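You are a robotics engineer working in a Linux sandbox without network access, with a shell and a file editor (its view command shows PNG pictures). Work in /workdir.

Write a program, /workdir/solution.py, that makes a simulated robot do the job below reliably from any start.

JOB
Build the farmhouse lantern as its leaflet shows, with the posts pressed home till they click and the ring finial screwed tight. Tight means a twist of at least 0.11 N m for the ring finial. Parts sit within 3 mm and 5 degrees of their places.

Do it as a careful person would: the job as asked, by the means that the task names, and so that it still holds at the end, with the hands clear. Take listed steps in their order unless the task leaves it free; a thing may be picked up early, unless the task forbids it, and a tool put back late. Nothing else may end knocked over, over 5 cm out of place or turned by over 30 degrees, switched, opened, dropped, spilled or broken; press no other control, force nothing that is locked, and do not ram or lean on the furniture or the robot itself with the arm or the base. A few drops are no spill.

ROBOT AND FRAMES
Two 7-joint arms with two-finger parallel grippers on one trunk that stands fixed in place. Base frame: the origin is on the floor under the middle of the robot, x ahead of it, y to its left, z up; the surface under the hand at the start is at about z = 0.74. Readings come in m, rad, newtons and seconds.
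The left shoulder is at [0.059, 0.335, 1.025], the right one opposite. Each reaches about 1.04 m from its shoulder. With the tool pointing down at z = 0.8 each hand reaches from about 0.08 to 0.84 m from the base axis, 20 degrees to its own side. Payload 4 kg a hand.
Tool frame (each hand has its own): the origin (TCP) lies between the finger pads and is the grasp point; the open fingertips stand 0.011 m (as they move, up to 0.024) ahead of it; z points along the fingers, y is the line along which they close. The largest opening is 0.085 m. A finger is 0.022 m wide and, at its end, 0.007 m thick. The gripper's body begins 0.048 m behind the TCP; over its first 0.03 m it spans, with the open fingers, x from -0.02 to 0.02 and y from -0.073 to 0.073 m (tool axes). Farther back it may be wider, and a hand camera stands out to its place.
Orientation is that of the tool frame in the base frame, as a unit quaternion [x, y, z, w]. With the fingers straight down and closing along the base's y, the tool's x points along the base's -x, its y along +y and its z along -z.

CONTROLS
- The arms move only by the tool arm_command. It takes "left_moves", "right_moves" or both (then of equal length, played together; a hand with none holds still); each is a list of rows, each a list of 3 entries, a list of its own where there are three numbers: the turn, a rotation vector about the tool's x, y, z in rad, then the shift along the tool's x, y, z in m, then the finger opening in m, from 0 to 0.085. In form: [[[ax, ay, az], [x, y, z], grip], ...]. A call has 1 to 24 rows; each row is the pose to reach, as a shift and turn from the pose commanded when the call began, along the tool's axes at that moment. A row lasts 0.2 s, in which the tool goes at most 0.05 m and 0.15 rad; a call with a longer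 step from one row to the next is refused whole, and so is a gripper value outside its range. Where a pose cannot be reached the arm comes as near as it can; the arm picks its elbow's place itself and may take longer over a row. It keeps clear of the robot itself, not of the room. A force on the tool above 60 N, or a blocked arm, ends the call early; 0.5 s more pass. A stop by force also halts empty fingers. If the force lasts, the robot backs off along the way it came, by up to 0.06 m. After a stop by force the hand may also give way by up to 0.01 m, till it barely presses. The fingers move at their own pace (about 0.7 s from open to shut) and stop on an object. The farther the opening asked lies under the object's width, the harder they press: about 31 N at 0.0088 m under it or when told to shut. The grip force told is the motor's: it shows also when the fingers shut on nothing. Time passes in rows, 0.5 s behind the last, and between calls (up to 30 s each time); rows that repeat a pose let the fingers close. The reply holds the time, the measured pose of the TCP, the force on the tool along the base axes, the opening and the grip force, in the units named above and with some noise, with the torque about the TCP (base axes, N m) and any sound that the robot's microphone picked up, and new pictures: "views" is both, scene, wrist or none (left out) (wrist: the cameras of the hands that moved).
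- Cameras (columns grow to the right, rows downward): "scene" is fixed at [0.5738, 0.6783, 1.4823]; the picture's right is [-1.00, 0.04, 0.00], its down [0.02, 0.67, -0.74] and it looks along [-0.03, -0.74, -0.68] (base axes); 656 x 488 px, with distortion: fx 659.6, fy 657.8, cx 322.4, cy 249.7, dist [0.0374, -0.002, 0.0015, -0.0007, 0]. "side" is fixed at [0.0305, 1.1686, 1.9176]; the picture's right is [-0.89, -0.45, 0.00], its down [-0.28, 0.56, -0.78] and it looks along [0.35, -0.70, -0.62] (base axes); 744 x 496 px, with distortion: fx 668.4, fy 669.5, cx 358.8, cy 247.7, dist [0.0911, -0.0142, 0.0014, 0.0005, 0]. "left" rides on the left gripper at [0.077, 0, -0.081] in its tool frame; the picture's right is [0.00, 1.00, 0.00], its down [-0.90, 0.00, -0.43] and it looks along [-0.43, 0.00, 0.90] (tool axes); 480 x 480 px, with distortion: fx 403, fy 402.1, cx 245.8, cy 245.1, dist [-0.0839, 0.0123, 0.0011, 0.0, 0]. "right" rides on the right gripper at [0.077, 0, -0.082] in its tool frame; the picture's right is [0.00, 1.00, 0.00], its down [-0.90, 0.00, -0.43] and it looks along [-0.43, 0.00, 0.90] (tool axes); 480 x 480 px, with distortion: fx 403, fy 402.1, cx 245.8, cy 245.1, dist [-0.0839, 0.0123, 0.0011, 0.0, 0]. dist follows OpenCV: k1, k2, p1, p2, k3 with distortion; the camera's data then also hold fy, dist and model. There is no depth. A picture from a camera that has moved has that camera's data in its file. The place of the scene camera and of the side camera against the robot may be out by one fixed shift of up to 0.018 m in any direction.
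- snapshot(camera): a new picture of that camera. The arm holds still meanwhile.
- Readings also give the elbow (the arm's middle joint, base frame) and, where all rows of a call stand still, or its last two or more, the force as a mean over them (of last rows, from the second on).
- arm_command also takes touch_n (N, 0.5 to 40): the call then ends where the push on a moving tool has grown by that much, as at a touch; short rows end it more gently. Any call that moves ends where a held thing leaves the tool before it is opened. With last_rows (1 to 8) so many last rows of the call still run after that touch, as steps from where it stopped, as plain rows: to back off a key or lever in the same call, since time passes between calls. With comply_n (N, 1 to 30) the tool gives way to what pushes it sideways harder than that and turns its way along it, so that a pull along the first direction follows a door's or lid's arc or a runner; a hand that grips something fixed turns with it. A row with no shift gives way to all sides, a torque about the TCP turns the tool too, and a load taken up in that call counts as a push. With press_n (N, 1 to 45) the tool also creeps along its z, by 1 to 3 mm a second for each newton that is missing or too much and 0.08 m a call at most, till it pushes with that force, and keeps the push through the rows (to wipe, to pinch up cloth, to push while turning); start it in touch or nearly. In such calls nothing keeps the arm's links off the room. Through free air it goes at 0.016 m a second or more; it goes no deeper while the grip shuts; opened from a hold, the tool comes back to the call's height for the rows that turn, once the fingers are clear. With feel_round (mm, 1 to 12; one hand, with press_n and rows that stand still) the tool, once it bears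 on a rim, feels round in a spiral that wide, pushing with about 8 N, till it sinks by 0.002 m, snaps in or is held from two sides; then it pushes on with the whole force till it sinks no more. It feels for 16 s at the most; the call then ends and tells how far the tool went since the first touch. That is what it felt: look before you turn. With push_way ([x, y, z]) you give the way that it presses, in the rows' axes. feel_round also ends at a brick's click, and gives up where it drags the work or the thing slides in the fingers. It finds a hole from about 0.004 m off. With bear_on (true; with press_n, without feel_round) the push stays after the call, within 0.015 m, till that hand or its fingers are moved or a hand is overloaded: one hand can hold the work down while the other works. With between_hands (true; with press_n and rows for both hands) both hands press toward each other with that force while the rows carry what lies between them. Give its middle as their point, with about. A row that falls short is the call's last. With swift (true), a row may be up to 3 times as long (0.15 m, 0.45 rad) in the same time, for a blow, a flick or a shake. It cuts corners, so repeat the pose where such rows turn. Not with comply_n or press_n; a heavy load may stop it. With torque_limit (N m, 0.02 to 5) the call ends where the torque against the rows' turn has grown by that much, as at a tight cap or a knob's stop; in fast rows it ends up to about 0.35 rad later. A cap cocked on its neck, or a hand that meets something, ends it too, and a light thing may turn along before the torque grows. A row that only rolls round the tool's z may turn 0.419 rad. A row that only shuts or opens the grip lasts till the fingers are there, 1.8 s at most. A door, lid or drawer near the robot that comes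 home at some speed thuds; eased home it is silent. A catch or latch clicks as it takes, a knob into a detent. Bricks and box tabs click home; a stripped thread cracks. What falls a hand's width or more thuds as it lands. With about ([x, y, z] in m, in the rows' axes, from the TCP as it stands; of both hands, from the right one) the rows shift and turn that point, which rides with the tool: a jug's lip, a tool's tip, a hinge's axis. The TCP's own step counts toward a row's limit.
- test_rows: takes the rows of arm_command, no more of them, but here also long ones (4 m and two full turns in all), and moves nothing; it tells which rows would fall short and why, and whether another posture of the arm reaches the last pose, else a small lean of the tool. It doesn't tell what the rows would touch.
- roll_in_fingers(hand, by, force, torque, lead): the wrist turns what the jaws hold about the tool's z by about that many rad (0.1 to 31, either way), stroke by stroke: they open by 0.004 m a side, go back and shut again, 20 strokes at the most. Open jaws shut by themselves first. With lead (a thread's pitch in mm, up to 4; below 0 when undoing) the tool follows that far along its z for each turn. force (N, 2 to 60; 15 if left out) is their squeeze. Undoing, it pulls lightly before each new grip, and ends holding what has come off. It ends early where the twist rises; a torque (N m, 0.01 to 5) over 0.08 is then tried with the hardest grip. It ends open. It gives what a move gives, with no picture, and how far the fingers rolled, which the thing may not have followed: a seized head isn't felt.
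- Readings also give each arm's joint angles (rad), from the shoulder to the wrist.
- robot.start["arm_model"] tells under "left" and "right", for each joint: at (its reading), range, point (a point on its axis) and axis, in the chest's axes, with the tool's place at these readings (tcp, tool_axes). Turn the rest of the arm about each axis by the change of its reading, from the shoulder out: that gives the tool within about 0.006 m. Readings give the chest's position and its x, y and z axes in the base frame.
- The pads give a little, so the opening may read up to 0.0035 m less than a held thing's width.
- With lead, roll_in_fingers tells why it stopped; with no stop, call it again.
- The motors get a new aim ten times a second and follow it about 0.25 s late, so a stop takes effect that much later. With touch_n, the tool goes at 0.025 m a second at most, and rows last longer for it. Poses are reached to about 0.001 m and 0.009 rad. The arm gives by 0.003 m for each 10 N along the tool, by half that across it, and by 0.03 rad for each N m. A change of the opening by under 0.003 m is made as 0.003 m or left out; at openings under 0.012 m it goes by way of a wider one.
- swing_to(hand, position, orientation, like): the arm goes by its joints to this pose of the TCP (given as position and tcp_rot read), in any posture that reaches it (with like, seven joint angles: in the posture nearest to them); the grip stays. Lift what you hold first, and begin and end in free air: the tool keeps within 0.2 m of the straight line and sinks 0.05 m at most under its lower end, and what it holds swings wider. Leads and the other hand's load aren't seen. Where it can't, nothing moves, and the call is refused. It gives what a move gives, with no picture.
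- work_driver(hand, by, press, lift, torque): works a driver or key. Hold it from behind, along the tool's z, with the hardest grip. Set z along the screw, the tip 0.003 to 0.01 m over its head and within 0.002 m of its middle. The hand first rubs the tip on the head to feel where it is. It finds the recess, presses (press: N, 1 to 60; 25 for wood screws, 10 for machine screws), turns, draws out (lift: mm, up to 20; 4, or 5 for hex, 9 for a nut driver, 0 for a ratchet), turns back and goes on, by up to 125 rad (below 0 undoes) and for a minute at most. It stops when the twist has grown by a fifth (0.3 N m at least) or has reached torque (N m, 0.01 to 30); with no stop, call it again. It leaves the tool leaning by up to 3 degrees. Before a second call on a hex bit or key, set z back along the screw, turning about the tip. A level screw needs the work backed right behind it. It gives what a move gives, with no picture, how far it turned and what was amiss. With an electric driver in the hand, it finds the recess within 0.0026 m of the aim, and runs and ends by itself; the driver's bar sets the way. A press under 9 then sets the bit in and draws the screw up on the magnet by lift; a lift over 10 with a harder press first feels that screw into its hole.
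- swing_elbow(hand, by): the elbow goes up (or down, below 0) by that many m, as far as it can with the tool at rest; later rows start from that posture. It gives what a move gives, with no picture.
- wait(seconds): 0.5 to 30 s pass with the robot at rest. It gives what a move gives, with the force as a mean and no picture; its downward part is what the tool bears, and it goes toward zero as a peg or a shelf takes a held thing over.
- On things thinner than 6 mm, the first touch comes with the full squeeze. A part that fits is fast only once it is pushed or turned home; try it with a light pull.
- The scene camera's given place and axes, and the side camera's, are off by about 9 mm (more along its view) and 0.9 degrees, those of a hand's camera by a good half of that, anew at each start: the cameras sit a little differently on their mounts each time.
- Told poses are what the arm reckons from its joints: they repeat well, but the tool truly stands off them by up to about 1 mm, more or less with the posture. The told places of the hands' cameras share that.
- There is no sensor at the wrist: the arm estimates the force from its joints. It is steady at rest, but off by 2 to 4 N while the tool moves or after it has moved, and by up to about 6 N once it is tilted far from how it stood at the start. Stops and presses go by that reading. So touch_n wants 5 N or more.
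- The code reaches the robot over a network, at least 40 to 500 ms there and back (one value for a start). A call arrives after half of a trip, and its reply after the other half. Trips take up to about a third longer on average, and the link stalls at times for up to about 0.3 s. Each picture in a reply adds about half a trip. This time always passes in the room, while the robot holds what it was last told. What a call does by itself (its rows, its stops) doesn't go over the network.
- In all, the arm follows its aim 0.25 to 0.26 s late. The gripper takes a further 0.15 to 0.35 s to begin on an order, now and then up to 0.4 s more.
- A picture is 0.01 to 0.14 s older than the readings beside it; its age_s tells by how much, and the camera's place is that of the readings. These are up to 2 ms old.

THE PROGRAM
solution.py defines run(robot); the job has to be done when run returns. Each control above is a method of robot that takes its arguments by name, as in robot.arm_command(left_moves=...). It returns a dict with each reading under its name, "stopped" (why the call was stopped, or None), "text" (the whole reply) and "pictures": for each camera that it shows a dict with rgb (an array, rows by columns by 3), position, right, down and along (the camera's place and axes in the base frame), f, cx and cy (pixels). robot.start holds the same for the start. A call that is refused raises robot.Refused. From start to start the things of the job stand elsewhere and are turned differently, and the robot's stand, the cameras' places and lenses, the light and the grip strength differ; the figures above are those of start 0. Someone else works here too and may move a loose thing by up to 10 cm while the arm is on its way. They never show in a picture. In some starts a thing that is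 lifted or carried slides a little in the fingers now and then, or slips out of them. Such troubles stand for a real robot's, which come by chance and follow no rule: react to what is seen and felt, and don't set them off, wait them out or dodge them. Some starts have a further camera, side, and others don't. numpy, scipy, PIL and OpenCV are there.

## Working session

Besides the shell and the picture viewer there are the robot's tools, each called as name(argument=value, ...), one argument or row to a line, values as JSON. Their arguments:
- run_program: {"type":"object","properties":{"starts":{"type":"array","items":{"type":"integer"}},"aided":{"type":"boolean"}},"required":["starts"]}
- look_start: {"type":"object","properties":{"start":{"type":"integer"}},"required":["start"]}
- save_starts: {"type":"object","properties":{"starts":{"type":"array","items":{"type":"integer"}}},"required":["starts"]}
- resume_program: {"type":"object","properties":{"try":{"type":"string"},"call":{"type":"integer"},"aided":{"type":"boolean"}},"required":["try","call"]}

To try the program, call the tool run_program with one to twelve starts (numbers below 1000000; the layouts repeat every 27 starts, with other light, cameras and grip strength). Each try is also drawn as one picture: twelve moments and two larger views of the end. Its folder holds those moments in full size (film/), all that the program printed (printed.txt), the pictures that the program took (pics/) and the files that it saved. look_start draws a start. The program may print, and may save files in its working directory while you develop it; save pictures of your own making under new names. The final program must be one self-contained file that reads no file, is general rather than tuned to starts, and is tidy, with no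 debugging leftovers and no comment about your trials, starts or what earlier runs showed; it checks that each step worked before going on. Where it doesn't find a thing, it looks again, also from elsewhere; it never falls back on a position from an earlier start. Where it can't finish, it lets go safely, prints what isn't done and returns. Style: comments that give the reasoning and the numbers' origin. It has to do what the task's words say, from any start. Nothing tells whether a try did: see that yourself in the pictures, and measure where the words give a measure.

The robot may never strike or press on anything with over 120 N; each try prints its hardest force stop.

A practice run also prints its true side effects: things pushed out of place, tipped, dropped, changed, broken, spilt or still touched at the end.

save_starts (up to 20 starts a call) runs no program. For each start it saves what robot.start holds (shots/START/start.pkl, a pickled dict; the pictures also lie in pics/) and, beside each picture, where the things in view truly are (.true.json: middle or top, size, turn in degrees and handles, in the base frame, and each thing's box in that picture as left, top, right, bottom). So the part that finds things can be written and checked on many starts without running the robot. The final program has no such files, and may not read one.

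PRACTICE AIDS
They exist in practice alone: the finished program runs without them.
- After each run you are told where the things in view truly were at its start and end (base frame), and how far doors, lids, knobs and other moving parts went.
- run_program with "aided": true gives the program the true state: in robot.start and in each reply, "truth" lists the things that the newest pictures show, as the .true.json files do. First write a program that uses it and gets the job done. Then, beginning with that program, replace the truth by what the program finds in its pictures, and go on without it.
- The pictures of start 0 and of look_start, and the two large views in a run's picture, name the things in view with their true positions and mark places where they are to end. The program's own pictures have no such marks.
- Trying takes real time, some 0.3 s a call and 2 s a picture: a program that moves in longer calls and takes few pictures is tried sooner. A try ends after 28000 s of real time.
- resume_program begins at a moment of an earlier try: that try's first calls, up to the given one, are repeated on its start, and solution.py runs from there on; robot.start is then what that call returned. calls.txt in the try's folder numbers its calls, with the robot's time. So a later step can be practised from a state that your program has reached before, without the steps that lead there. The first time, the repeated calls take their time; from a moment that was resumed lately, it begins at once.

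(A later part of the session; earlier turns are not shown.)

```bash
cd /workdir; cat src/e_find.py src/f_scene.py
```

```text
# ------------------------------------------------------------------------------------------
# Finding parts by their colour and their silhouette
# ------------------------------------------------------------------------------------------

def ramp(x, zero, one):
    return np.clip((x - zero) / (one - zero), 0, 1)


def colours(image):
    """How white, black and green each pixel is, from 0 to 1. Hue and brightness are taken as
    logarithms against the wooden board in the same picture, which cancels the camera's cast
    and exposure. Against the board the table is 0.65 less warm and the white parts 0.35 less."""
    r, g, b = np.log(image + 6).transpose(2, 0, 1)
    warm, red, light = r - b, r - g, (r + g + b) / 3
    lit = light > np.percentile(light, 90) - 0.9
    wood = lit & (warm > 0.33) & (red > 0.1)
    ground = wood | (lit & (warm < -0.08))
    green = ramp(g - np.maximum(r, b), 0.0, 0.1) * ramp(g - (r + b) / 2, 0.1, 0.18)
    warm = warm - (np.median(warm[wood]) if wood.mean() > 0.03 else 0.48)
    red = red - (np.median(red[wood]) if wood.mean() > 0.03 else 0.17)
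    light = light - np.median(light[ground] if ground.mean() > 0.05 else light[lit])
    no_wood, no_table = ramp(red, -0.035, -0.075), ramp(warm, -0.56, -0.47)
    # Black faces that mirror the lamps are nearly as bright as the table in the shade.
    black = np.maximum(ramp(light, -0.85, -1.15), no_wood * ramp(light, -0.42 + 0.15 * no_table, -0.62 + 0.15 * no_table))
    white = no_wood * no_table * ramp(light, -0.8, -0.55)
    return {"white": white * (1 - green), "black": black * (1 - green), "green": green}


def silhouette(view, solids, T, size, corner=(0, 0), scale=1.0):
    """A mask of the pixels that solids cover, in a window of the picture at some scale."""
    mask = np.zeros((size[1], size[0]), np.uint8)
    points = apply(inv(view.T) @ T, np.vstack([solid.corners for solid in solids]))
    pixels = np.round(((view.pixels(points) + 0.5 - corner) * scale - 0.5) * 8).astype(np.int32)
    first = 0
    for solid in solids:
        these = slice(first, first + len(solid.corners))
        first = these.stop
        if points[these, 2].max() > 0.01:
            cv2.fillConvexPoly(mask, cv2.convexHull(pixels[these]), 1, cv2.LINE_8, 3)
    return mask


def grown(mask, by):
    return cv2.dilate(mask, cv2.getStructuringElement(cv2.MORPH_ELLIPSE, (2 * by + 1, 2 * by + 1)))


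class Scan:
    """What one view says about a colour: +1 where it shows, -1 where it doesn't, and 0 where
    the robot or a body that is accounted for may hide it."""

    GRAIN = 1.5 * MM   # the size of a pixel at which silhouettes are compared

    def __init__(self, view, colour, bodies):
        self.view = view
        covered = sum(silhouette(view, body.solids, body.T, view.size) for body in view.screens + list(bodies))
        self.known = 1 - grown((covered + np.zeros(view.size[::-1], np.uint8) > 0).astype(np.uint8), 2).astype(np.float32)
        self.signs = (2 * view.colours[colour] - 1).astype(np.float32) * self.known

    def window(self, image, corner, size, scale):
        M = np.array([[1, 0, corner[0] * scale], [0, 1, corner[1] * scale]]) / scale + [[0, 0, 0.5 / scale - 0.5]] * 2
        return cv2.warpAffine(image, M, tuple(size), flags=cv2.INTER_LINEAR | cv2.WARP_INVERSE_MAP)

    def template(self, shape, T):
        """Weights that sum to 1/2 inside the silhouette and to -1/2 in a band round it."""
        points = apply(inv(self.view.T) @ T, shape.corners)
        pixels = self.view.pixels(points)
        if points[:, 2].min() < 0.03 or (pixels.max(0) < 0).any() or (pixels.min(0) > self.view.size).any():
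            return None
        scale = min(1.0, points[:, 2].mean() / self.view.focal[0] / self.GRAIN)
        corner = pixels.min(0) - 6 / scale
        size = (np.ptp(pixels, axis=0) * scale + 12).astype(int)
        inner = silhouette(self.view, shape.solids, T, size, corner, scale)
        band = grown(inner, 4) - grown(inner, 1)
        return (inner / inner.sum() - band / band.sum()).astype(np.float32) / 2, corner, size, scale

    def verdict(self, shape, T):
        """How well the silhouette fits (1 at best), and the share of it that could be seen."""
        made = self.template(shape, T)
        if made is None:
            return 0.0, 0.0
        weights, *frame = made
        return float((weights * self.window(self.signs, *frame)).sum()), float((np.abs(weights) * self.window(self.known, *frame)).sum())

    def slide(self, shape, T, reach):
        """The best score within reach of a pose, sliding on the level, and the pose that has it."""
        made = self.template(shape, T)
        if made is None:
            return 0.0, T
        weights, corner, size, scale = made
        rim = int(reach / self.GRAIN)
        area = self.window(self.signs, corner - rim / scale, size + 2 * rim, scale)
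        _, score, _, best = cv2.minMaxLoc(cv2.matchTemplate(area, weights, cv2.TM_CCORR))
        middle = apply(T, shape.middle)
        moved = self.view.on_plane(self.view.project(middle) + (np.array(best) - rim) / scale, middle[2])[0]
        return score, shift(moved - middle) @ T

    def promising(self, shape, T, reach):
        """Whether there is enough of the colour near a pose to make up half the silhouette."""
        made = self.template(shape, T)
        if made is None:
            return False
        weights, corner, size, scale = made
        rim = int(reach / self.GRAIN) + (size.max() - size) // 2
        return (self.window(self.signs, corner - rim / scale, size + 2 * rim, scale) > 0).sum() > 0.45 * (weights > 0).sum()


def verdict(scans, shape, T):
    """The silhouette's fit over several views. What is less than 0.8 in sight loses in proportion."""
    scores, shares = np.array([scan.verdict(shape, T) for scan in scans]).T
    return float(scores @ shares / max(shares @ shares, 0.8 * shares.max(), 1e-6)), float(shares.max())


# ------------------------------------------------------------------------------------------
# What is known of the table
# ------------------------------------------------------------------------------------------

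class Part:
    """One part. Its pose is kept relative to its host: the hand that holds it, the base that it
    is fitted to, or nothing while it lies loose."""

    def __init__(self, kind, T):
        self.kind, self.host, self.local = kind, None, T
        self.width = 0.0

    @property
    def T(self):
        return self.local if self.host is None else self.host.T @ self.local

    @property
    def middle(self):
        return apply(self.T, self.kind.shape.middle)

    def pass_to(self, host):
        self.local = self.T if host is None else inv(host.T) @ self.T
        self.host = host

    def body(self):
        return Body(self.kind.shape.solids, self.T)


def board_shape():
    """Origin: the middle of the top face. Its rear edge merges with the leaflet's foot."""
    s = Shape()
    s.solid(box(165, 420, -9, 0))
    s.edge((-165, -420, 0), (-165, 420, 0), Z, -X)
    for side in (1, -1):
        s.edge((-165, side * 420, 0), (165, side * 420, 0), Z, side * Y)
    return s


BOARD = board_shape()
# Round the board: the table, the leaflet on its stand behind it, and the wall to its right.
TABLE = [Solid(box(520, 900, -60, -9))]
LEAFLET = [Solid(box(100, 215, -9, -3, 268), box(15, 215, 250, 260, 353))]
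WALL = [Solid(box(1000, 50, -100, 1500, 0, -660))]
TRUNK = [Solid(box(200, 450, 0, 900))]
UNSEEN = [Solid(box(330, 700, 0, 160))]   # as high as a post in its rack
# The racks hold posts and panels by their lowest 16 mm, and the disc lies on a block.
STANDS = {POST: [Solid(box(18, 18, -16, 0))], PANEL: [Solid(box(12, 55, 0, 15))], DISC: [Solid(box(14, 14, -8, 0))]}
LIFTED = {POST: 4 * MM, DISC: 8 * MM}
KIT = [(FRAME, 1), (ROOF, 1), (WREATH, 1), (CANDLE, 1), (PANEL, 4), (POST, 4), (HOLDER, 1), (DISC, 1), (FINIAL, 1)]


def shaken(view, turn_sigma=0.08 * DEG, shift_sigma=0.6 * MM):
    """A view's chain with the error of the arm's told pose as an unknown."""
    return [view.chain[0], Unknown(np.eye(4), turn_sigma, shift_sigma)] + view.chain[1:]


class Scene:
    SURE = 0.55   # silhouettes of parts in place score 0.7 to 1, chance fits up to about 0.45
    CELL = 0.05

    def __init__(self, table_height):
        self.board = shift(0.6, 0, table_height + 9 * MM)
        self.base = None
        self.parts, self.stands = [], []
        self.wary, self.last_seen = True, None

    def loose(self, kind=None):
        return [p for p in self.parts if p.host is None and p is not self.base and kind in (None, p.kind)]

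    def fitted(self, *kinds):
        return [p for p in self.parts if p.host is self.base and (p.kind in kinds or not kinds)]

    def missing(self):
        return [kind for kind, count in KIT if sum(p.kind is kind for p in self.parts) < count]

    def others(self, *but):
        return [p.body() for p in self.parts if p not in but]

    def obstacles(self, *but):
        """All that a hand has to keep off. While a part is missing it may be anywhere on the table."""
        return ([Body(p.kind.shape.solids, p.T, 2 * MM if p.host is None else 0) for p in self.parts if p not in but]
                + [Body(TABLE + BOARD.solids, self.board), Body(LEAFLET, self.board, 8 * MM), Body(WALL, self.board, 20 * MM),
                   Body(TRUNK, np.eye(4))] + self.stands + [Body(UNSEEN, self.board)] * self.wary)

    def scans(self, views, kind, *but):
        known = self.others(*but) + ([Body(LEAFLET, self.board)] if self.base else [])
        return [Scan(view, kind.colour, known) for view in views]

    def resting(self, kind, T):
        """The pose, moved up or down to lie on the board or the table."""
        corners = apply(T, kind.shape.corners)
        on_board = (np.abs(apply(inv(self.board), corners)[:, :2]) < BOARD.corners.max(0)[:2]).all(1) | (self.base is None)
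        lift = (self.board[2, 3] - np.where(on_board, 0, 9 * MM) - corners[:, 2]).max()
        return raised(T, lift + (LIFTED.get(kind, 0) if tilt_of(T) < 0.3 else 0))

    def guesses(self, kind, scans, rests, centre, radius):
        """Where the silhouettes of a kind fit the views best, over all places and turns."""
        shape, found = kind.shape, []
        steps = np.arange(-radius, radius + 1e-6, self.CELL)
        cells = [centre + [x, y, 0] for x in steps for y in steps if 0.25 < centre[0] + x < self.board[0, 3] + 0.35]
        for rest in rests:
            lying = rest @ shift(-shape.middle)
            period = 2 * np.pi if tilt_of(rest) > 0.3 else 2 * np.pi / kind.turns if kind.turns else 1e-3
            # Turn in steps that move the outermost point by 5 mm.
            count = int(np.ceil(period * norm(apply(lying, shape.corners)[:, :2]).max() / (5 * MM)))
            for cell in cells:
                first = self.resting(kind, upright(cell) @ lying)
                for scan in scans:
                    if scan.promising(shape, first, 0.6 * self.CELL):
                        turned = [turn_about(cell, Z * period * k / count) @ first for k in range(count)]
                        found += sorted((scan.slide(shape, T, 0.6 * self.CELL) for T in turned), key=lambda f: -f[0])[:2]
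        distinct = []
        for score, T in sorted(found, key=lambda f: -f[0]):
            if score > 0.25 and all(not self.alike(kind, T, other) for other in distinct):
                distinct.append(T)
        return distinct

    @staticmethod
    def alike(kind, A, B, distance=8 * MM, angle=20 * DEG):
        return norm(apply(A, kind.shape.middle) - apply(B, kind.shape.middle)) < distance and apart(kind.nearest(A, B), B)[1] < angle

    def fitting(self, kind, T, views, others, spread, lean):
        """Fit a loose part's edges, starting from a guess. Returns its pose and the agreement."""
        middle = apply(T, kind.shape.middle)
        moved = Unknown(shift(middle), [lean, lean, 10 * DEG], [spread, spread, 0.7 * MM + lean * 0.02])
        chain = [moved, shift(-middle) @ T]
        sights = [Sight(view, kind.shape, backwards(shaken(view)) + chain, others) for view in views]
        sights = [sight for sight in sights if len(sight.samples) > 10]
        if not sights:
            return T, 0.0
        first = np.clip(max(1.2 * spread * s.view.focal[0] / norm(s.view.T[:3, 3] - middle) for s in sights), 4, 20)
        fit(sights, np.geomspace(first, 1.5, 8))
        return product(chain), agreement(sights, 1.5)

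    def refine(self, kind, T, views, but=(), spread=5 * MM):
        """The best fit near a guess. Most parts lie flat, so a fit that is free to tilt has to be
        clearly better. Edges that run side by side can trap a fit, so a poor one starts anew."""
        others, middle = self.others(*but), apply(T, kind.shape.middle)
        best = self.fitting(kind, T, views, others, spread, spread * 1.2 * DEG / MM)
        down = min((rest[2, :3] for rest in kind.rests), key=lambda up: angle_between(T[:3, :3] @ up, Z))
        flat = self.resting(kind, turn_about(middle, rotvec(swing(T[:3, :3] @ down, Z))) @ T)
        if apart(flat, T)[1] < 12 * DEG and abs(apply(flat, kind.shape.middle) - middle)[2] < 8 * MM:
            bonus, radius = 0.06, norm((apply(flat, kind.shape.corners) - middle)[:, :2]).max()
            steps = [shift(4 * MM * np.array(way)) for way in ((0, 0, 0), X, -X, Y, -Y)]
            steps += [turn_about(middle, Z * by * MM / radius) for by in (5, -5, 10)]
            for step in steps:
                again = self.fitting(kind, step @ flat, views, others, min(spread, 3 * MM), 0.2 * DEG)
                if again[1] + bonus > best[1]:
                    best, bonus = again, -0.02
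                if best[1] > 0.85:
                    break
        return best

    def gone(self, part, view):
        """Whether a view shows plainly that a part is not where it was."""
        score, share = verdict(self.scans([view], part.kind, part), part.kind.shape, part.T)
        return share > 0.6 and score < 0.2 and self.fitting(part.kind, part.T, [view], self.others(part), 2 * MM, 2 * DEG)[1] < 0.35

    def seek(self, kind, views, count=1, centre=None, radius=0.65, fallen=False, but=()):
        """The poses of up to so many parts of a kind that the views show and nothing accounts for."""
        rests = kind.rests if fallen or kind is FINIAL else kind.rests[:1]
        scans = self.scans(views, kind, *but)
        centre = self.board[:3, 3] if centre is None else centre
        judged = []
        for T in self.guesses(kind, scans, rests, centre, radius)[:2 * count + 3]:
            T, edges = self.refine(kind, self.resting(kind, T), views, but)
            score, _ = verdict(scans, kind.shape, T)
            if score > self.SURE and edges > 0.35:
                judged.append((score + edges, T))
        found = []
        for _, T in sorted(judged, key=lambda j: -j[0]):
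            if all(Room([Body(kind.shape.solids, other)]).gap(kind.shape.solids, T, MM) > -MM for other in found):
                found.append(T)
        return found[:count]

    def take_stock(self, views, fallen=False):
        """Add the parts that are missing and that the views show. Large ones go first, so that
        their pixels are accounted for before the small ones are looked for."""
        for kind, count in KIT:
            lacking = count - sum(p.kind is kind for p in self.parts)
            if lacking:
                self.parts += [Part(kind, T) for T in self.seek(kind, views, lacking, fallen=fallen)]

    def levelled(self, T):
        """A pose of the base, set flat on the board, with its x axis the one that points ahead."""
        return upright([*T[:2, 3], self.board[2, 3] + 24 * MM], wrap(yaw_of(T), np.pi / 2))

    def calibrate(self, views):
        """Fit the base and both cameras' mounts together. Each view alone would let a mount's
        error pass for a shift of the base; views from several sides tell the two apart."""
        base = Unknown(self.levelled(self.base.T), [0.05 * DEG, 0.05 * DEG, 3 * DEG], [10 * MM, 10 * MM, 3 * MM])
        mounts = {view.hand: Unknown(view.hand.mount, 0.6 * DEG, 6 * MM) for view in views}
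        for view in views:
            view.chain[1] = mounts[view.hand]
        sights = [Sight(view, BASE.shape, backwards(shaken(view, 0.03 * DEG, 0.3 * MM)) + [base]) for view in views]
        fit(sights, (20, 16, 12, 8, 6, 4, 3, 2, 2, 1.5))
        for view in views:
            view.hand.mount = view.chain[1] = mounts[view.hand].T
        self.base.local = base.T
        return agreement(sights)

    def find_board(self, views):
        """The base stands near the middle of the board, squared to it."""
        board = Unknown(upright(self.base.T[:3, 3] - 24 * MM * Z, wrap(yaw_of(self.base.T), np.pi / 2)) @ shift(20 * MM * X),
                        [1e-4, 1e-4, 3 * DEG], [20 * MM, 20 * MM, 1e-4])
        fit([Sight(view, BOARD, backwards(shaken(view)) + [board]) for view in views], (25, 18, 12, 8, 5, 3, 2))
        self.board = board.T

    def follow_lantern(self, views):
        """Fit the base anew, with all that is built on it. False if it isn't near where it was."""
        def attempt(step):
            base = Unknown(self.levelled(self.base.T) @ step, [0.05 * DEG, 0.05 * DEG, 5 * DEG], [10 * MM, 10 * MM, 1 * MM])
            chains = {self.base: [base], **{part: [base, part.local] for part in self.fitted()}}
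            bodies = {part: Body(part.kind.shape.solids, product(chains.get(part, [part.T]))) for part in self.parts}
            eyes = [backwards(shaken(view)) for view in views]
            sights = [Sight(view, part.kind.shape, eye + chain, [body for p, body in bodies.items() if p is not part])
                      for part, chain in chains.items() if part.kind.colour == "white" for view, eye in zip(views, eyes)]
            fit(sights, np.geomspace(12, 1.5, 8))
            return agreement(sights), base.T

        steps = [np.eye(4)] + [upright(12 * MM * level(k * np.pi / 3), yaw * DEG) for k in range(6) for yaw in (-7, 7)]
        for step in steps:
            score, T = attempt(step)
            if score > 0.7:
                self.base.local = T
                return True
        return False

    def bare_spots(self, view, count=3):
        """Places on the board with room round them, on which a picture shows nothing, not even a shadow's edge."""
        grid = apply(self.board, [(x, y, 0) for x in np.arange(-0.12, 0.121, 0.02) for y in np.arange(-0.38, 0.381, 0.02)])
        room = Room(self.others() + self.stands + [Body([Solid(box(110, 110, -24, 200))], self.base.T)]).distances(grid + 10 * MM * Z).min(1)
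        light = cv2.GaussianBlur(np.log(view.image.mean(2) + 6), (0, 0), 1.0)
        edges = cv2.morphologyEx(light, cv2.MORPH_GRADIENT, np.ones((5, 5)))
        pixels = view.project(grid[:, None] + np.vstack([circle(r, 0, count=24) for r in (3, 8, 13, 18, 23)]) * MM)
        cost = sample(edges, pixels).max(1) / 0.03 + np.maximum(0.07 - room, 0) / 0.008 + np.maximum(grid[:, 0] - 0.6, 0) / 0.06
        spots = []
        for k in np.argsort(cost):
            if room[k] > 0.03 and view.inside(pixels[k]).all() and all(norm(grid[k] - spot) > 0.05 for spot in spots):
                spots.append(grid[k])
        return spots[:count]
```

```bash
cd /workdir; cat src/g_plan.py src/h_align.py
```

```text
# ------------------------------------------------------------------------------------------
# Choosing ways and grasps
# ------------------------------------------------------------------------------------------

CLEAR = 25 * MM   # swings begin and end this far from everything: the arm's model is good to 6 mm


class Way:
    """A straight way from a tight place into the clear, and the least gap of the hand along it."""

    def __init__(self, tools, joints, gap):
        self.tools, self.joints, self.gap = tools, joints, gap


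class Space:
    """The room as one hand finds it, with a given opening and perhaps a load (solids, and their
    pose in the tool's frame)."""

    LEVERS = np.array([1.0, 1.0, 0.75, 0.75, 0.45, 0.45, 0.15])   # how far a joint's radian moves things

    def __init__(self, hand, room, opening, load=None):
        self.hand, self.room, self.solids, self.load = hand, room, hand_solids(opening), load

    def gaps(self, tool, places, enough=CLEAR):
        """The gap of the robot's own parts, and that of the load too. The arm keeps 15 mm more."""
        arm = self.room.distances(self.hand.balls(places, tool)).min() - self.hand.GIRTH - 15 * MM
        own = self.room.gap(self.solids, tool, min(arm, enough))
        return own, self.room.gap(self.load.solids, tool @ self.load.T, own) if self.load else own

    def gap(self, tool, joints):
        return self.gaps(tool, self.hand.forward(joints)[0][0])[1]

    def way_out(self, tool, joints, direction, pivot=None, least=0.0, worst=0.0):
        """The way along a direction till all is clear, at least so far. None if the arm can't
        follow it or the hand's gap falls under worst."""
        steps = np.arange(0, 0.3, 8 * MM)[:, None] * direction
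        tools = np.array([shift(step) @ tool for step in steps])
        tools = self.hand.eased(tools, steps + (tool[:3, 3] if pivot is None else pivot), 25 * DEG)
        tightest = CLEAR
        for k, T in enumerate(tools):
            joints = self.hand.following(T, joints)
            if joints is None:
                return None
            own, both = self.gaps(T, self.hand.forward(joints)[0][0])
            tightest = min(tightest, own)
            if tightest < worst:
                return None
            if both >= CLEAR and norm(steps[k]) >= least:
                return Way(list(tools[:k + 1]), joints, tightest)
        return None

    def free(self, start, goal, margin):
        """Whether a swing is clear, and direct enough for swing_to to make it as one."""
        places, tools = self.hand.forward(np.linspace(start, goal, int(np.abs(goal - start) @ self.LEVERS / 0.01) + 2))
        path = tools[:, :3, 3]
        chord = path[-1] - path[0]
        nearest = path[0] + np.clip((path - path[0]) @ chord / (chord @ chord + 1e-9), 0, 1)[:, None] * chord
        if norm(path - nearest).max() > 0.16 or path[:, 2].min() < min(path[0, 2], path[-1, 2]) - 0.035:
            return False
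        # Nothing on the hand moves faster than the corners of a box round it and its load.
        corners = np.einsum("nij,kj->nki", tools[:, :3, :3], box(0.1, 0.1, -0.3, 0.15)) + path[:, None]
        gone = np.r_[0, np.cumsum(norm(np.diff(corners, axis=0)).max(1))]
        k = 0
        while k < len(tools):
            gap = self.gaps(tools[k], places[k], 0.07)[1]
            if gap < margin:
                return False
            k = max(k + 1, np.searchsorted(gone, gone[k] + gap - margin + 6 * MM) - 1)
        return True

    def route(self, start, goal):
        """The postures to swing through, by way of raised and drawn-in ones where need be, or None."""
        first, last = (self.gap(self.hand.forward(q)[1][0], q) for q in (start, goal))
        if last < 14 * MM:
            return None
        margin = min(15 * MM, first - 5 * MM, last - 5 * MM)
        if self.free(start, goal, margin):
            return [goal]
        ends = np.array([start, (start + goal) / 2, goal])
        lifts = [(0, -up, 0, bend, 0, 0, 0) for up, bend in ((0.15, 0.08), (0.35, 0.1), (0.6, 0.2), (0.5, 0.6))]
        chance = np.random.default_rng(0).normal((0, -0.3, 0, 0.2, 0, 0, 0), (0.2, 0.15, 0.1, 0.2, 0.2, 0.3, 0.2), (8, 7))
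        vias = [self.hand.parked, *(ends[:, None] + np.vstack([lifts, chance])).reshape(-1, 7)]
        for q, tool in zip(ends, self.hand.forward(ends)[1]):
            vias += [self.hand.following(self.hand.eased(raised(tool, up), tool[:3, 3] + up * Z, 30 * DEG), q) for up in (0.06, 0.12, 0.2)]
        stops = [start, goal] + [q for q in vias if q is not None and (np.abs(q) < self.hand.limits - 0.05).all() and q[3] > 0.25
                                 and self.gap(self.hand.forward(q)[1][0], q) >= CLEAR]

        def effort(i, j):
            return (i != j) * (1 + np.abs(stops[i] - stops[j]).max())

        queue, reached = [(0.0, 0.0, [0])], set()
        while queue:
            _, spent, path = heapq.heappop(queue)
            here = path[-1]
            if here in reached or (here and not self.free(stops[path[-2]], stops[here], margin)):
                continue
            if here == 1:
                return [stops[k] for k in path[1:]]
            reached.add(here)
            for k in set(range(len(stops))) - reached:
                heapq.heappush(queue, (spent + effort(here, k) + effort(k, 1), spent + effort(here, k), path + [k]))
        return None


class Stance:
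    """A hand at a part: the part's pose T (turned to suit the grasp), the opening of the empty
    fingers, the way back along them, and the way up with the part."""

    def __init__(self, T, opening, back, up, cost):
        self.T, self.opening, self.back, self.up, self.cost = T, opening, back, up, cost


class Site:
    """A place where a hand is to take or leave a part, which is to go straight up or down for so far."""

    SLACKS = ((10 * MM, 0.0), (6 * MM, 0.3), (3.5 * MM, 1.0))   # between pad and part, and the cost of so little

    def __init__(self, hand, kind, grasps, T, straight, bodies):
        self.hand, self.kind, self.grasps, self.poses = hand, kind, grasps, T @ kind.spins
        self.without, self.within = Room(bodies), Room(bodies + [Body(kind.shape.solids, T)])
        self.pivot = apply(T, kind.feet.mean(0))
        self.tools = self.poses[None] @ np.array([grasp.T for grasp in grasps])[:, None]
        ways = np.stack([self.tools, raised(self.tools, straight)], 2)
        # At full stretch, up to 3 degrees of lean fit into the play of a rack or a groove.
        leant = hand.eased(ways, self.pivot + np.outer([0, straight], Z), 3 * DEG)
        joints, strains = hand.postures(leant.reshape(-1, 2, 4, 4))
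        self.joints = joints[:, 0].reshape(len(grasps), -1, 7)
        self.strains = strains.reshape(len(grasps), -1) + 2 * np.abs(leant - ways).max((2, 3, 4)) / DEG
        self.chosen = {}

    def appraise(self, g, s):
        grasp, tool, joints = self.grasps[g], self.tools[g, s], self.joints[g, s]
        load = Body(self.kind.shape.solids, inv(grasp.T))
        if Space(self.hand, self.without, grasp.width).gap(tool, joints) < 0.8 * MM:
            return None
        options = []
        for slack, cost in self.SLACKS:
            opening = min(grasp.width + 2 * slack, WIDE_OPEN)
            gap = Space(self.hand, self.within, opening).gap(tool, joints)
            options += [(cost + tightness(gap), opening)] * bool(gap > 0.8 * MM)
        for cost, opening in sorted(options):
            back = Space(self.hand, self.within, opening).way_out(tool, joints, -tool[:3, 2], least=70 * MM, worst=0.8 * MM)
            if back:
                up = Space(self.hand, self.without, grasp.width, load).way_out(tool, joints, Z, self.pivot, worst=0.8 * MM)
                return up and Stance(self.poses[s], opening, back, up, self.strains[g, s] + cost + tightness(up.gap))
        return None

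    def best(self, g):
        """A good stance for a grasp. None costs less than its strain, which ends the search."""
        if g not in self.chosen:
            best = None
            for tried, s in enumerate(np.argsort(self.strains[g])):
                if self.strains[g, s] >= (best.cost - 0.1 * tried if best else np.inf):
                    break
                stance = self.appraise(g, s)
                if stance and (best is None or stance.cost < best.cost):
                    best = stance
            self.chosen[g] = best
        return self.chosen[g]


def tightness(gap):
    """Poses of parts are good to about 1 mm, so gaps begin to matter at 4 mm."""
    return (max(4 * MM - gap, 0) / (2 * MM)) ** 2


class Plan:
    """Which hand takes which part how, and how it leaves it."""

    def __init__(self, hand, part, grasp, take, leave):
        self.hand, self.part, self.grasp, self.take, self.leave = hand, part, grasp, take, leave


def crossing(scene, hand, part):
    """A hand that reaches across the lantern is in the other's way."""
    return 2.0 * ((part.T[1, 3] - scene.base.T[1, 3]) * hand.side < -0.08)


def best_plan(scene, hands, parts, grasps, goals, straight):
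    """The cheapest plan to bring one of these parts to one of these poses, or None."""
    kind, choices = parts[0].kind, []
    for hand in hands:
        ends = [Site(hand, kind, grasps, goal, straight, scene.obstacles(*parts[:len(parts) == 1])) for goal in goals]
        for part in parts:
            origin = Site(hand, kind, grasps, part.T, 20 * MM, scene.obstacles(part))
            choices += [(crossing(scene, hand, part) + grasp.cost, origin.strains[g].min() + end.strains[g].min(), g, part, origin, end)
                        for end in ends for g, grasp in enumerate(grasps)]
    best, least = None, np.inf
    for cost, strain, g, part, origin, end in sorted(choices, key=lambda choice: choice[0] + choice[1]):
        if cost + strain >= least - 0.2:
            break
        take = origin.best(g)
        leave = take and end.best(g)
        if leave and cost + take.cost + leave.cost < least:
            best, least = Plan(origin.hand, part, grasps[g], take, leave), cost + take.cost + leave.cost
    return best


def held_plan(scene, hand, goals, straight):
    """The cheapest plan to leave what a hand holds, as it holds it, at one of these poses, or None."""
    part = hand.load
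    grasp = Grasp(inv(part.local), part.width, 0.0)
    stances = [Site(hand, part.kind, [grasp], goal, straight, scene.obstacles(part)).best(0) for goal in goals]
    leave = min(filter(None, stances), key=lambda stance: stance.cost, default=None)
    return leave and Plan(hand, part, grasp, None, leave)


def meetings(hands, grips, middle):
    """Poses of a part at which both hands, in these grips, reach it at ease from their own sides,
    with the joint angles of both. Low ones come first, since a fall from there does less harm."""
    left, right = grips if hands[0].side > 0 else grips[::-1]
    facing = swing(left[:3, 2] - right[:3, 2], -Y) @ shift(-middle)
    places = [(x, y, z) for x in (0.42, 0.52) for y in (-0.2, 0, 0.2) for z in (0.92, 1.02, 1.12)]
    poses = np.array([shift(place) @ turn(Y * roll * DEG) @ facing for place in places for roll in range(0, 360, 30)])
    (one, strain), (two, other_strain) = (hand.postures((poses @ grip)[:, None]) for hand, grip in zip(hands, grips))
    costs = strain + other_strain + 8 * poses[:, 2, 3]
    return [(poses[k], one[k, 0], two[k, 0]) for k in np.argsort(costs)[:40] if np.isfinite(costs[k])]


def handover_plans(scene, hands, part, goal, straight):
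    """Two plans, in which one hand lifts a fallen part and the other takes it over; or None."""
    kind, bodies, pairs = part.kind, scene.obstacles(part), []

    def stances(hand, grasps, T, height):
        site = Site(hand, kind, grasps, T, height, bodies)
        found = [(grasp, site.best(g)) for g, grasp in enumerate(grasps) if grasp.cost < 4.1]
        return sorted(((grasp.cost + stance.cost, grasp, stance) for grasp, stance in found if stance), key=lambda f: f[0])

    for both in (hands, hands[::-1]):
        firsts = stances(both[0], kind.lifts, part.T, 20 * MM)[:12]
        seconds = stances(both[1], kind.grasps, goal, straight)[:8] if firsts else []
        pairs += [(a[0] + b[0], both, a, b, spin) for a in firsts for b in seconds for spin in kind.spins[::1 if kind.turns else 3]]
    for _, (giver, taker), (_, first, take), (_, second, leave), spin in sorted(pairs, key=lambda pair: pair[0]):
        grips = first.T, spin @ second.T
        shut = first.width, second.width
        open_ = [min(width + 14 * MM, WIDE_OPEN) for width in shut]
        if any(Room([Body(hand_solids(a), grips[0])]).gap(hand_solids(b), grips[1], CLEAR) < 4 * MM
               for a, b in (shut, (shut[0], open_[1]), (open_[0], shut[1]))):
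            continue
        for T, *joints in meetings((giver, taker), grips, kind.shape.middle):
            tools, held = [T @ grip for grip in grips], Body(kind.shape.solids, T)
            if Space(giver, Room(bodies), shut[0], Body(held.solids, inv(grips[0]))).gap(tools[0], joints[0]) < CLEAR:
                continue

            def way(k, hand, other, padding, worst):
                room = Room(bodies + [held] + other.limbs(joints[1 - k], tools[1 - k], shut[1 - k], padding))
                return Space(hand, room, open_[k]).way_out(tools[k], joints[k], -tools[k][:3, 2], least=70 * MM, worst=worst)

            back = way(0, giver, taker, 0.0, 2 * MM) and way(1, taker, giver, 0.0, 2 * MM) and way(1, taker, giver, 20 * MM, -np.inf)
            if back:
                return (Plan(giver, part, first, take, Stance(T, open_[0], None, Way(tools[:1], joints[0], CLEAR), 0.0)),
                        Plan(taker, part, second, Stance(T @ spin, open_[1], back, None, 0.0), leave))
    return None


# ------------------------------------------------------------------------------------------
# Measuring a part against the lantern
# ------------------------------------------------------------------------------------------

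class Seat:
    """Where a part belongs: at an offset from the part that carries it."""

    def __init__(self, kind, anchor, offset):
        self.kind, self.anchor, self.offset = kind, anchor, offset

    @property
    def T(self):
        return self.anchor.T @ self.offset

    def error(self, T):
        """A part's pose, counted from this seat."""
        return inv(self.kind.nearest(self.T, T)) @ T

    def holds(self, T):
        """Whether a part at this pose sits right: within the job's 3 mm and 5 degrees, less what a fit may err."""
        error = self.error(T)
        return norm(error[:2, 3]) < max(2.5 * MM, self.kind.play + 1.5 * MM) and abs(error[2, 3]) < 2.8 * MM and norm(rotvec(error)) < 4.5 * DEG


class Gauge:
    """Fits a part and the lantern together to the pictures of both hands. Each camera then
    measures the one against the other, so that errors in its own pose all but cancel, and the
    second camera supplies the depth that the first one lacks."""

    def __init__(self, scene, seat, part, chain):
        self.scene, self.seat, self.part = scene, seat, part
        self.base = Unknown(scene.levelled(scene.base.T), [0.1 * DEG, 0.1 * DEG, 2 * DEG], [3 * MM, 3 * MM, 1.5 * MM])
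        self.chains = {scene.base: [self.base]}
        for other in scene.fitted(POST, FRAME, seat.anchor.kind):
            if other is not part:
                play = other.kind.play
                sigmas = [0.1 * DEG, 0.1 * DEG, play / (50 * MM)], [play, play, 0.3 * MM]
                self.chains[other] = [self.base, other.local, Unknown(np.eye(4), *sigmas)]
        self.seat_chain = self.chains[seat.anchor] + [seat.offset]
        self.chains[part] = chain or self.seat_chain + [Unknown(np.eye(4), 3 * DEG, 3 * MM)]

    def sights(self, views, only=None):
        """The sights of each part. The first view's told pose sets the frame."""
        eyes = [backwards(views[0].chain)] + [backwards(shaken(view, 0.15 * DEG, 1.2 * MM)) for view in views[1:]]
        bodies = {part: Body(part.kind.shape.solids, product(self.chains.get(part, [part.T]))) for part in self.scene.parts}
        return {part: [Sight(view, part.kind.shape, eye + chain, [body for p, body in bodies.items() if p is not part])
                       for view, eye in zip(views, eyes)]
                for part, chain in self.chains.items() if only is None or part in only}

    def doubt(self, views):
        """How well these views would tell the part's feet from where they have to go."""
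        shown = self.sights(views, [self.part, self.seat.anchor] + self.scene.fitted(POST))
        return doubt(sum(shown.values(), []), backwards(self.seat_chain) + self.chains[self.part], self.part.kind.feet)

    def measure(self, views, reaches):
        """Fit, and tell how well the part and the lantern agree with the pictures."""
        shown = self.sights(views)
        fit(sum(shown.values(), []), reaches)
        own = shown.pop(self.part)
        self.agreement, self.lantern = agreement(own), agreement(sum(shown.values(), []))
        return self

    def slides(self, views):
        """Poses in the hand, after a slide between the pads, that fit better than their neighbours."""
        tool, *grip = self.chains[self.part]
        local, down = product(grip), unit(-tool[2, :3] * [1, 0, 1])
        slid = Unknown(np.eye(4), 1, 1)
        self.chains[self.part] = [tool, slid, local]
        sights = self.sights(views, [self.part])[self.part]
        self.chains[self.part] = [tool, *grip]
        steps, scores = np.arange(-8, 36) * MM, []
        for step in steps:
            slid.T = shift(step * down)
            scores.append(agreement(sights, 1.5))
        best = steps[np.argmax(scores)]
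        return [shift(best * down) @ local] if abs(best) > 1.5 * MM else []

    def adopt(self):
        """Take the result over into the scene."""
        self.scene.base.local = self.base.T
        for part, chain in self.chains.items():
            if part.host is self.scene.base:
                part.local = upright([*product(chain[1:])[:2, 3], part.local[2, 3]], yaw_of(product(chain[1:])))
        self.part.local = product(self.chains[self.part][1 if self.part.host else 0:])
```

```bash
cd /workdir; cat src/i_work.py
```

```text
# ------------------------------------------------------------------------------------------
# Getting about, looking round, taking and leaving parts
# ------------------------------------------------------------------------------------------

TOUCH = 6   # N; the force estimate wanders by up to 4 N in a move


class Worker:
    """Both hands and what they know of the table."""

    def __init__(self, robot):
        self.line = Robot(robot)
        self.hands = self.left, self.right = self.line.hands
        self.scene = Scene(table_height=0.74)
        self.first_views = [hand.view(hand.lens) for hand in self.hands]

    # -- moving --

    def space(self, hand, others=None, opening=None):
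        """The room of a hand. others stands for the other arm, if that is not to be taken as it is."""
        load = hand.load and Body(hand.load.kind.shape.solids, hand.load.local)
        bodies = self.scene.obstacles(hand.load) + (hand.other.bodies(20 * MM) if others is None else others)
        return Space(hand, Room(bodies), hand.opening if opening is None else opening, load)

    def get_clear(self, hand):
        """Draw a hand out of a tight place: straight up with a load, else as best it goes."""
        space = self.space(hand, hand.other.bodies())
        if space.gap(hand.T, hand.joints) > CLEAR - 5 * MM:
            return
        back = -hand.T[:3, 2]
        pivot = apply(hand.load.T, hand.load.kind.feet.mean(0)) if hand.load else None
        ways = [space.way_out(hand.T, hand.joints, direction, pivot, worst=-np.inf)
                for direction in ([Z] if hand.load else [back, Z, unit(back + Z)])]
        way = max(filter(None, ways), key=lambda way: way.gap, default=None)
        hand.play(way.tools[1:] if way else [raised(hand.T, k * 10 * MM) for k in range(1, 9)])

    def travel(self, hand, tool, joints, make_room=True):
        """Bring a hand to a pose in the clear, parking the other one if that is in the way."""
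        self.get_clear(hand)
        route = self.space(hand).route(hand.joints, joints)
        if route is None and make_room:
            self.park(hand.other)
            route = self.space(hand).route(hand.joints, joints)
        if route is None:
            raise Mishap(f"the {hand.name} hand has no clear way")
        if len(route) == 1 and np.abs(joints - hand.joints).max() < 0.25:
            hand.glide(tool)
            return
        for via in route[:-1]:
            hand.swing_to(hand.forward(via)[1][0], via)
        hand.swing_to(tool, joints)

    def park(self, hand):
        if np.abs(hand.joints - hand.parked).max() > 0.1:
            self.travel(hand, hand.forward(hand.parked)[1][0], hand.parked, make_room=False)

    def reach_in(self, tools, costs, opening, favourite):
        """Lower the empty fingers of the hand that can do it best to one of these poses. Returns that hand."""
        choices = [(cost + (hand is not favourite), tool, joints, hand) for hand in self.hands
                   for cost, tool, joints in self.reachable(hand, tools, costs)]
        for _, tool, joints, hand in sorted(choices, key=lambda choice: choice[0]):
            way = self.space(hand, [], opening).way_out(tool, joints, Z, worst=0.5 * MM)
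            if way:
                self.get_clear(hand)
                hand.grip(opening)
                if self.space(hand, opening=opening).way_out(tool, joints, Z, worst=way.gap - 0.1 * MM) is None:
                    self.park(hand.other)
                self.travel(hand, way.tools[-1], way.joints)
                if hand.glide(tool, step=4 * MM, touch_n=TOUCH):
                    raise Mishap("the fingers met something on their way down")
                return hand
        raise Mishap("no hand reaches there")

    @staticmethod
    def reachable(hand, tools, costs):
        """Those of the poses that a hand reaches, with their joint angles and whole cost, cheapest first."""
        joints, strains = hand.postures(np.array(tools)[:, None])
        costs = strains + costs + 0.15 * np.abs(joints[:, 0] - hand.joints).max(1)
        return [(costs[k], tools[k], joints[k, 0]) for k in np.argsort(costs) if np.isfinite(costs[k])]

    # -- looking round --

    def see(self, target, distance=0.45, yaw=0, lean=25, hand=None):
        """A view of a point from about this side, by default with the free hand on its side; [] if there is none."""
        hand = hand or (self.left if target[1] > self.scene.board[1, 3] + 0.05 else self.right)
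        hand = hand.other if hand.load else hand
        changes = np.array([(d, y, n) for d in (0, 1, 2) for y in (-2, -1, 0, 1, 2) for n in (-1, 0, 1, 2)])
        tools = [hand.aimed(target, distance + 0.05 * d, (yaw + 20 * y) * DEG, (lean + 10 * n) * DEG) for d, y, n in changes]
        space = self.space(hand, others=[], opening=WIDE_OPEN)
        for _, tool, joints in self.reachable(hand, tools, (changes ** 2).sum(1)):
            if space.gap(tool, joints) >= CLEAR:
                self.get_clear(hand)
                hand.grip(WIDE_OPEN)
                self.travel(hand, tool, joints)
                return [hand.look()]
        return []

    def sweeps(self, near=None):
        """Views of the table, a few at a time, each lot from other sides than the last. The cameras
        take in 0.5 m from a height of 0.45 m."""
        if near is not None:
            yield self.see(np.array([*near[:2], self.scene.board[2, 3]]), 0.4)
        for x, yaw, lean in ((0, 0, 25), (-0.12, 40, 35), (0.08, -40, 45)):
            yield sum((self.see(apply(self.scene.board, (x, y, 0)), 0.45, yaw, lean) for y in (-0.32, -0.05, 0.25)), [])

    def find_base(self, views):
        scene = self.scene
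        found = scene.seek(BASE, views, but=[p for p in scene.parts if scene.base in (p, p.host)])
        if found and scene.base is None:
            scene.base = Part(BASE, found[0])
            scene.parts.append(scene.base)
        elif found:
            scene.base.local = scene.levelled(found[0])
        return bool(found)

    def survey(self):
        """Find the base, calibrate the cameras on it, and find the other parts."""
        scene = self.scene
        views = list(self.first_views)
        wide = next((lot for lot in self.sweeps() if self.find_base(lot)), None)
        if wide is None:
            raise Mishap("the base is not to be seen")
        for hand in self.hands[::-1]:
            for yaw, lean in ((-70, 55), (20, 10)):
                views += self.see(scene.base.T[:3, 3], 0.33, hand.side * yaw, lean, hand)
        if scene.calibrate(wide + views) < 0.5:
            raise Mishap("the views of the base disagree")
        scene.find_board(wide + views)
        scene.take_stock(wide)
        self.search()
        scene.stands = [Body(STANDS[p.kind], p.T) for p in scene.loose() if p.kind in STANDS and tilt_of(p.T) < 5 * DEG]

    def search(self, near=None):
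        """Look for the missing parts, from more and more sides. Meanwhile the hands keep high."""
        scene, views, sweeps = self.scene, [], self.sweeps(near)
        while scene.missing() and (lot := next(sweeps, None)) is not None:
            views += lot
            for part in scene.loose():
                if any(scene.gone(part, view) for view in lot):
                    scene.parts.remove(part)
            scene.take_stock(views, fallen=True)
        scene.wary = False

    def find_lantern(self):
        """Look at the lantern from two sides and follow it, if it has been moved. Returns the views."""
        scene = self.scene
        target = scene.base.T[:3, 3] + 0.05 * Z
        views = self.see(target, 0.4, -50, 50) + self.see(target, 0.4, 50, 50)
        if not (scene.follow_lantern(views) or self.find_base(views) and scene.follow_lantern(views)):
            raise Mishap("the lantern is not to be seen")
        return views

    def strike(self, part):
        """Strike a part from the scene, to be looked for again."""
        self.scene.last_seen = part.middle
        self.scene.parts.remove(part)
        if part.host in self.hands:
            part.host.load = None

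    def lose(self, part, why):
        """Give up a try at a part. Unless it is held, where it lies is now in doubt."""
        if part.host not in self.hands:
            self.strike(part)
        raise Mishap(why)

    def check_on(self, part, view):
        """Bring a loose part's pose up to date, and make sure that the others in view lie as they did."""
        scene = self.scene
        T, edges = scene.refine(part.kind, part.T, [view], [part], spread=2.5 * MM)
        if edges < 0.55 and verdict(scene.scans([view], part.kind, part), part.kind.shape, T)[0] < 0.4:
            self.lose(part, f"the {part.kind.name} is no longer where it was")
        part.local = T
        for other in scene.loose():
            if other is not part and scene.gone(other, view):
                self.lose(other, f"the {other.kind.name} is no longer where it was")

    # -- taking --

    def approach(self, plan):
        self.get_clear(plan.hand)
        plan.hand.grip(plan.take.opening)
        self.travel(plan.hand, plan.take.back.tools[-1], plan.take.back.joints, make_room=plan.part.host is None)

    def close_on(self, plan, look):
        """Close in on a part and shut the fingers, looking again on the way, since someone may move it."""
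        hand, part, grasp = plan.hand, plan.part, plan.grasp

        def square():
            return part.kind.nearest(part.T, plan.take.T) @ grasp.T

        for back in (42 * MM, 0, 0):
            look()
            tool = hand.eased(backed(square(), back), part.T[:3, 3], 3 * DEG)
            if apart(hand.T, tool)[0] > 1 * MM and hand.glide(tool, step=5 * MM, touch_n=TOUCH + 2):
                # Round a flat part the fingertips come within 1 mm of the board, and may touch it.
                if apart(hand.T, square())[0] < 2.5 * MM:
                    break
                self.lose(part, f"the fingers met something on the way to the {part.kind.name}")
        hand.grip(0.0)
        if not grasp.width - 3.5 * MM < hand.opening < grasp.width + 3 * MM:
            hand.grip(plan.take.opening)
            self.lose(part, f"the fingers didn't shut on the {part.kind.name}")
        # The pads have centred and squared the part; along them it stays where it was.
        off = to_six(inv(hand.T) @ square())
        part.host, part.local, part.width = hand, from_six(off * [0, 1, 0, 1, 0, 1]) @ inv(grasp.T), hand.opening
        hand.load = part

    def take(self, plan):
        self.close_on(plan, lambda: self.check_on(plan.part, plan.hand.look()))
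        self.get_clear(plan.hand)

    def hand_over(self, first, second, seat):
        """Lift a part with one hand and pass it to the other."""
        giver, part = first.hand, first.part

        def look():
            part.local = product(self.gauge_held(part, seat).chains[part][1:])

        self.approach(first)
        self.take(first)
        self.park(second.hand)
        self.travel(giver, first.leave.up.tools[-1], first.leave.up.joints)
        self.approach(second)
        self.close_on(second, look)
        giver.load = None
        giver.grip(first.leave.opening)
        giver.glide(backed(giver.T, 70 * MM), step=8 * MM)
        self.park(giver)

    def move_aside(self, part, rests):
        """Put a part, held or not, on a bare spot of the board, in one of these ways of resting."""
        scene, kind = self.scene, part.kind
        side = np.clip(part.T[1, 3] - scene.board[1, 3], -0.22, 0.22)
        spots = [spot for view in self.see(apply(scene.board, (-0.03, side, 0))) for spot in scene.bare_spots(view)]
        goals = [scene.resting(kind, upright(spot, yaw * DEG) @ rest @ shift(-kind.shape.middle)) for spot in spots for rest in rests
                 for yaw in range(0, 360 if tilt_of(rest) > 0.3 else 360 // kind.turns if kind.turns else 1, 30)]
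        plan = held_plan(scene, part.host, goals, 10 * MM) if part.host else best_plan(scene, self.hands, [part], kind.lifts, goals, 10 * MM)
        if not plan:
            raise Mishap(f"the {kind.name} can't be put on a bare spot")
        hand = plan.hand
        if not part.host:
            self.approach(plan)
            self.take(plan)
        self.travel(hand, plan.leave.up.tools[-1], plan.leave.up.joints)
        down = plan.leave.T @ inv(part.local)
        if not hand.glide(raised(down, 4 * MM), step=2.5 * MM, touch_n=TOUCH):
            hand.glide(raised(down, -2 * MM), step=1 * MM, touch_n=TOUCH)
        self.let_go(hand, plan.leave.opening)
        part.local = plan.leave.T
        self.check_on(part, hand.look())

    # -- setting in --

    def viewpoint(self, plan, seat, ways):
        """Where the free hand sees best how the part meets its seat, out of the way of these moves."""
        hand, observer, kind = plan.hand, plan.hand.other, seat.kind
        passing = [body for way in ways for T in way.tools[::6] + way.tools[-1:]
                   for body in hand.limbs(way.joints, T, plan.leave.opening, 20 * MM)]
        passing += [Body(kind.shape.solids, T @ inv(plan.grasp.T)) for T in plan.leave.up.tools[::5]]
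        passing += [Body(ROLLING_HAND, plan.leave.up.tools[0], 20 * MM)] * (kind is FINIAL)
        space = self.space(observer, passing, WIDE_OPEN)
        over = raised(plan.leave.T, kind.entry - kind.early + 3 * MM)
        target, held = apply(over, kind.feet.mean(0)), over @ plan.grasp.T
        screens = hand.limbs(plan.leave.up.joints, held, plan.grasp.width)
        own = View(hand.lens, [held, hand.mount], [Body(finger_solids(int(plan.grasp.width / MM)), held)])
        gauge = Gauge(self.scene, seat, plan.part, [held, Unknown(np.eye(4), *self.SLIP), inv(plan.grasp.T)])
        tools = [observer.aimed(target, distance, yaw * DEG, lean * DEG)
                 for distance in (0.2, 0.27, 0.35) for yaw in range(-120, 121, 20) for lean in (55, 75, 95)]
        best, least = None, np.inf
        for cost, tool, joints in self.reachable(observer, [observer.T] + tools, np.r_[-0.5, np.zeros(len(tools))]):
            if cost < min(least - 2, 6) and space.gap(tool, joints) >= CLEAR:
                side = View(observer.lens, [tool, observer.mount], screens + [Body(finger_solids(85), tool)])
                cost += gauge.doubt([own, side]) / (0.03 * MM)
                if cost < least:
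                    best, least = (tool, joints), cost
        return best

    def watch(self, plan, seat, ways):
        """Post the free hand beside the seat. False if it can't stand anywhere."""
        observer = plan.hand.other
        viewpoint = self.viewpoint(plan, seat, ways)
        if viewpoint is None:
            self.park(observer)
        elif apart(viewpoint[0], observer.T)[0] > 2 * MM:
            self.get_clear(observer)
            observer.grip(WIDE_OPEN)
            self.travel(observer, *viewpoint, make_room=False)
        return viewpoint is not None

    SLIP = [1 * DEG, 4 * DEG, 1 * DEG], [3 * MM, 0.6 * MM, 4 * MM]   # the pads leave three ways to slide

    def gauge_held(self, part, seat):
        """Measure how a held part sits in the fingers."""
        hand = part.host
        views = [hand.look(), hand.other.look()]

        def gauge(local, reach):
            chain = [views[0].chain[0], Unknown(np.eye(4), *self.SLIP), local]
            return Gauge(self.scene, seat, part, chain).measure(views, np.geomspace(reach, 1.5, 7))

        best = gauge(part.local, 7)
        # Long edges look the same after a slide along them, so try the slides one by one.
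        for local in best.slides(views):
            best = max(best, gauge(local, 5), key=lambda gauge: gauge.agreement)
        if best.agreement < 0.3:
            raise Mishap(f"the {part.kind.name} isn't in the fingers as it was")
        return best

    def align(self, part, seat):
        """Measure a held part against its seat."""
        gauge = self.gauge_held(part, seat)
        if gauge.lantern < 0.45:
            raise Mishap("the lantern is no longer where it was")
        gauge.adopt()

    def holding(self, part, seat, height):
        """The tool pose that holds a part so high over its seat."""
        goal = raised(part.kind.nearest(seat.T, part.T), height)
        return part.host.eased(goal @ inv(part.local), apply(goal, part.kind.feet.mean(0)), 20 * DEG)

    def height(self, part, seat):
        return seat.error(part.T)[2, 3]

    def lower(self, part, seat, start, end, step, aside=(0, 0, 0)):
        """Move a held part down along its seat's axis. True if it touched something."""
        heights = np.linspace(start, end, max(int(abs(start - end) / step + 0.9), 1) + 1)[1:]
        return part.host.play([shift(aside) @ self.holding(part, seat, h) for h in heights], touch_n=TOUCH)

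    def sink(self, part, seat, aside):
        """Lower a part from just over the rim till it touches. True if that was at the seat."""
        kind = part.kind
        stops = np.array([kind.entry + 2 * MM, kind.entry - 3 * MM, 3 * MM, -4 * MM])
        stops = np.maximum(stops, kind.early) if kind.early else stops
        for start, end, step in zip(stops, stops[1:], (1 * MM, 5 * MM, 1 * MM)):
            if start > end and self.lower(part, seat, start, end, step, aside * (start > kind.entry)):
                break
        # After a touch the hand gives way by up to 2 mm; the nearest rim is 8 mm above a seat.
        return self.height(part, seat) < kind.early + (2.4 if kind.early else 4.2) * MM

    def insert(self, part, seat):
        """Each entry meets the rim with its own chance error, so a second one from a hair to the
        side mostly goes in where the first didn't."""
        hand, over = part.host, part.kind.entry + 4 * MM
        self.align(part, seat)
        hand.glide(self.holding(part, seat, self.height(part, seat)), step=5 * MM)
        stops = np.linspace(self.height(part, seat), over, 4)
        for start, end in zip(stops, stops[1:]):
            if self.lower(part, seat, start, end, 5 * MM):
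                raise Mishap(f"the {part.kind.name} met something over its seat")
        for attempt in range(8):
            if attempt % 2 == 0:
                self.align(part, seat)
            aside = 0.15 * MM * attempt * level(2.4 * attempt)
            hand.glide(shift(aside) @ self.holding(part, seat, over - 2 * MM), step=2 * MM)
            if self.sink(part, seat, aside):
                return
            self.lower(part, seat, self.height(part, seat), over, 5 * MM)
        raise Mishap(f"the {part.kind.name} doesn't go in")

    def let_go(self, hand, opening):
        """Open, and draw back along the fingers."""
        hand.load.pass_to(None)
        hand.load = None
        hand.grip(opening)
        self.get_clear(hand)

    def gauge_free(self, part, seat, views):
        """Measure a part that stands at or near its seat. False if it isn't there."""
        at = Seat(seat.kind, seat.anchor, inv(seat.anchor.T) @ part.kind.nearest(seat.T, part.T))
        gauge = Gauge(self.scene, at, part, None).measure(views, np.geomspace(6, 1.5, 7))
        if gauge.agreement > 0.4:
            gauge.adopt()
        return gauge.agreement > 0.4

    def count_in(self, part, seat):
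        """From now on a part that sits right goes with the base."""
        home = part.kind.nearest(seat.T, part.T)
        error = inv(home) @ part.T
        offset = np.clip(error[:3, 3], -part.kind.play, part.kind.play) * [1, 1, 0]
        part.host, part.local = self.scene.base, inv(self.scene.base.T) @ home @ upright(offset, yaw_of(error))
```

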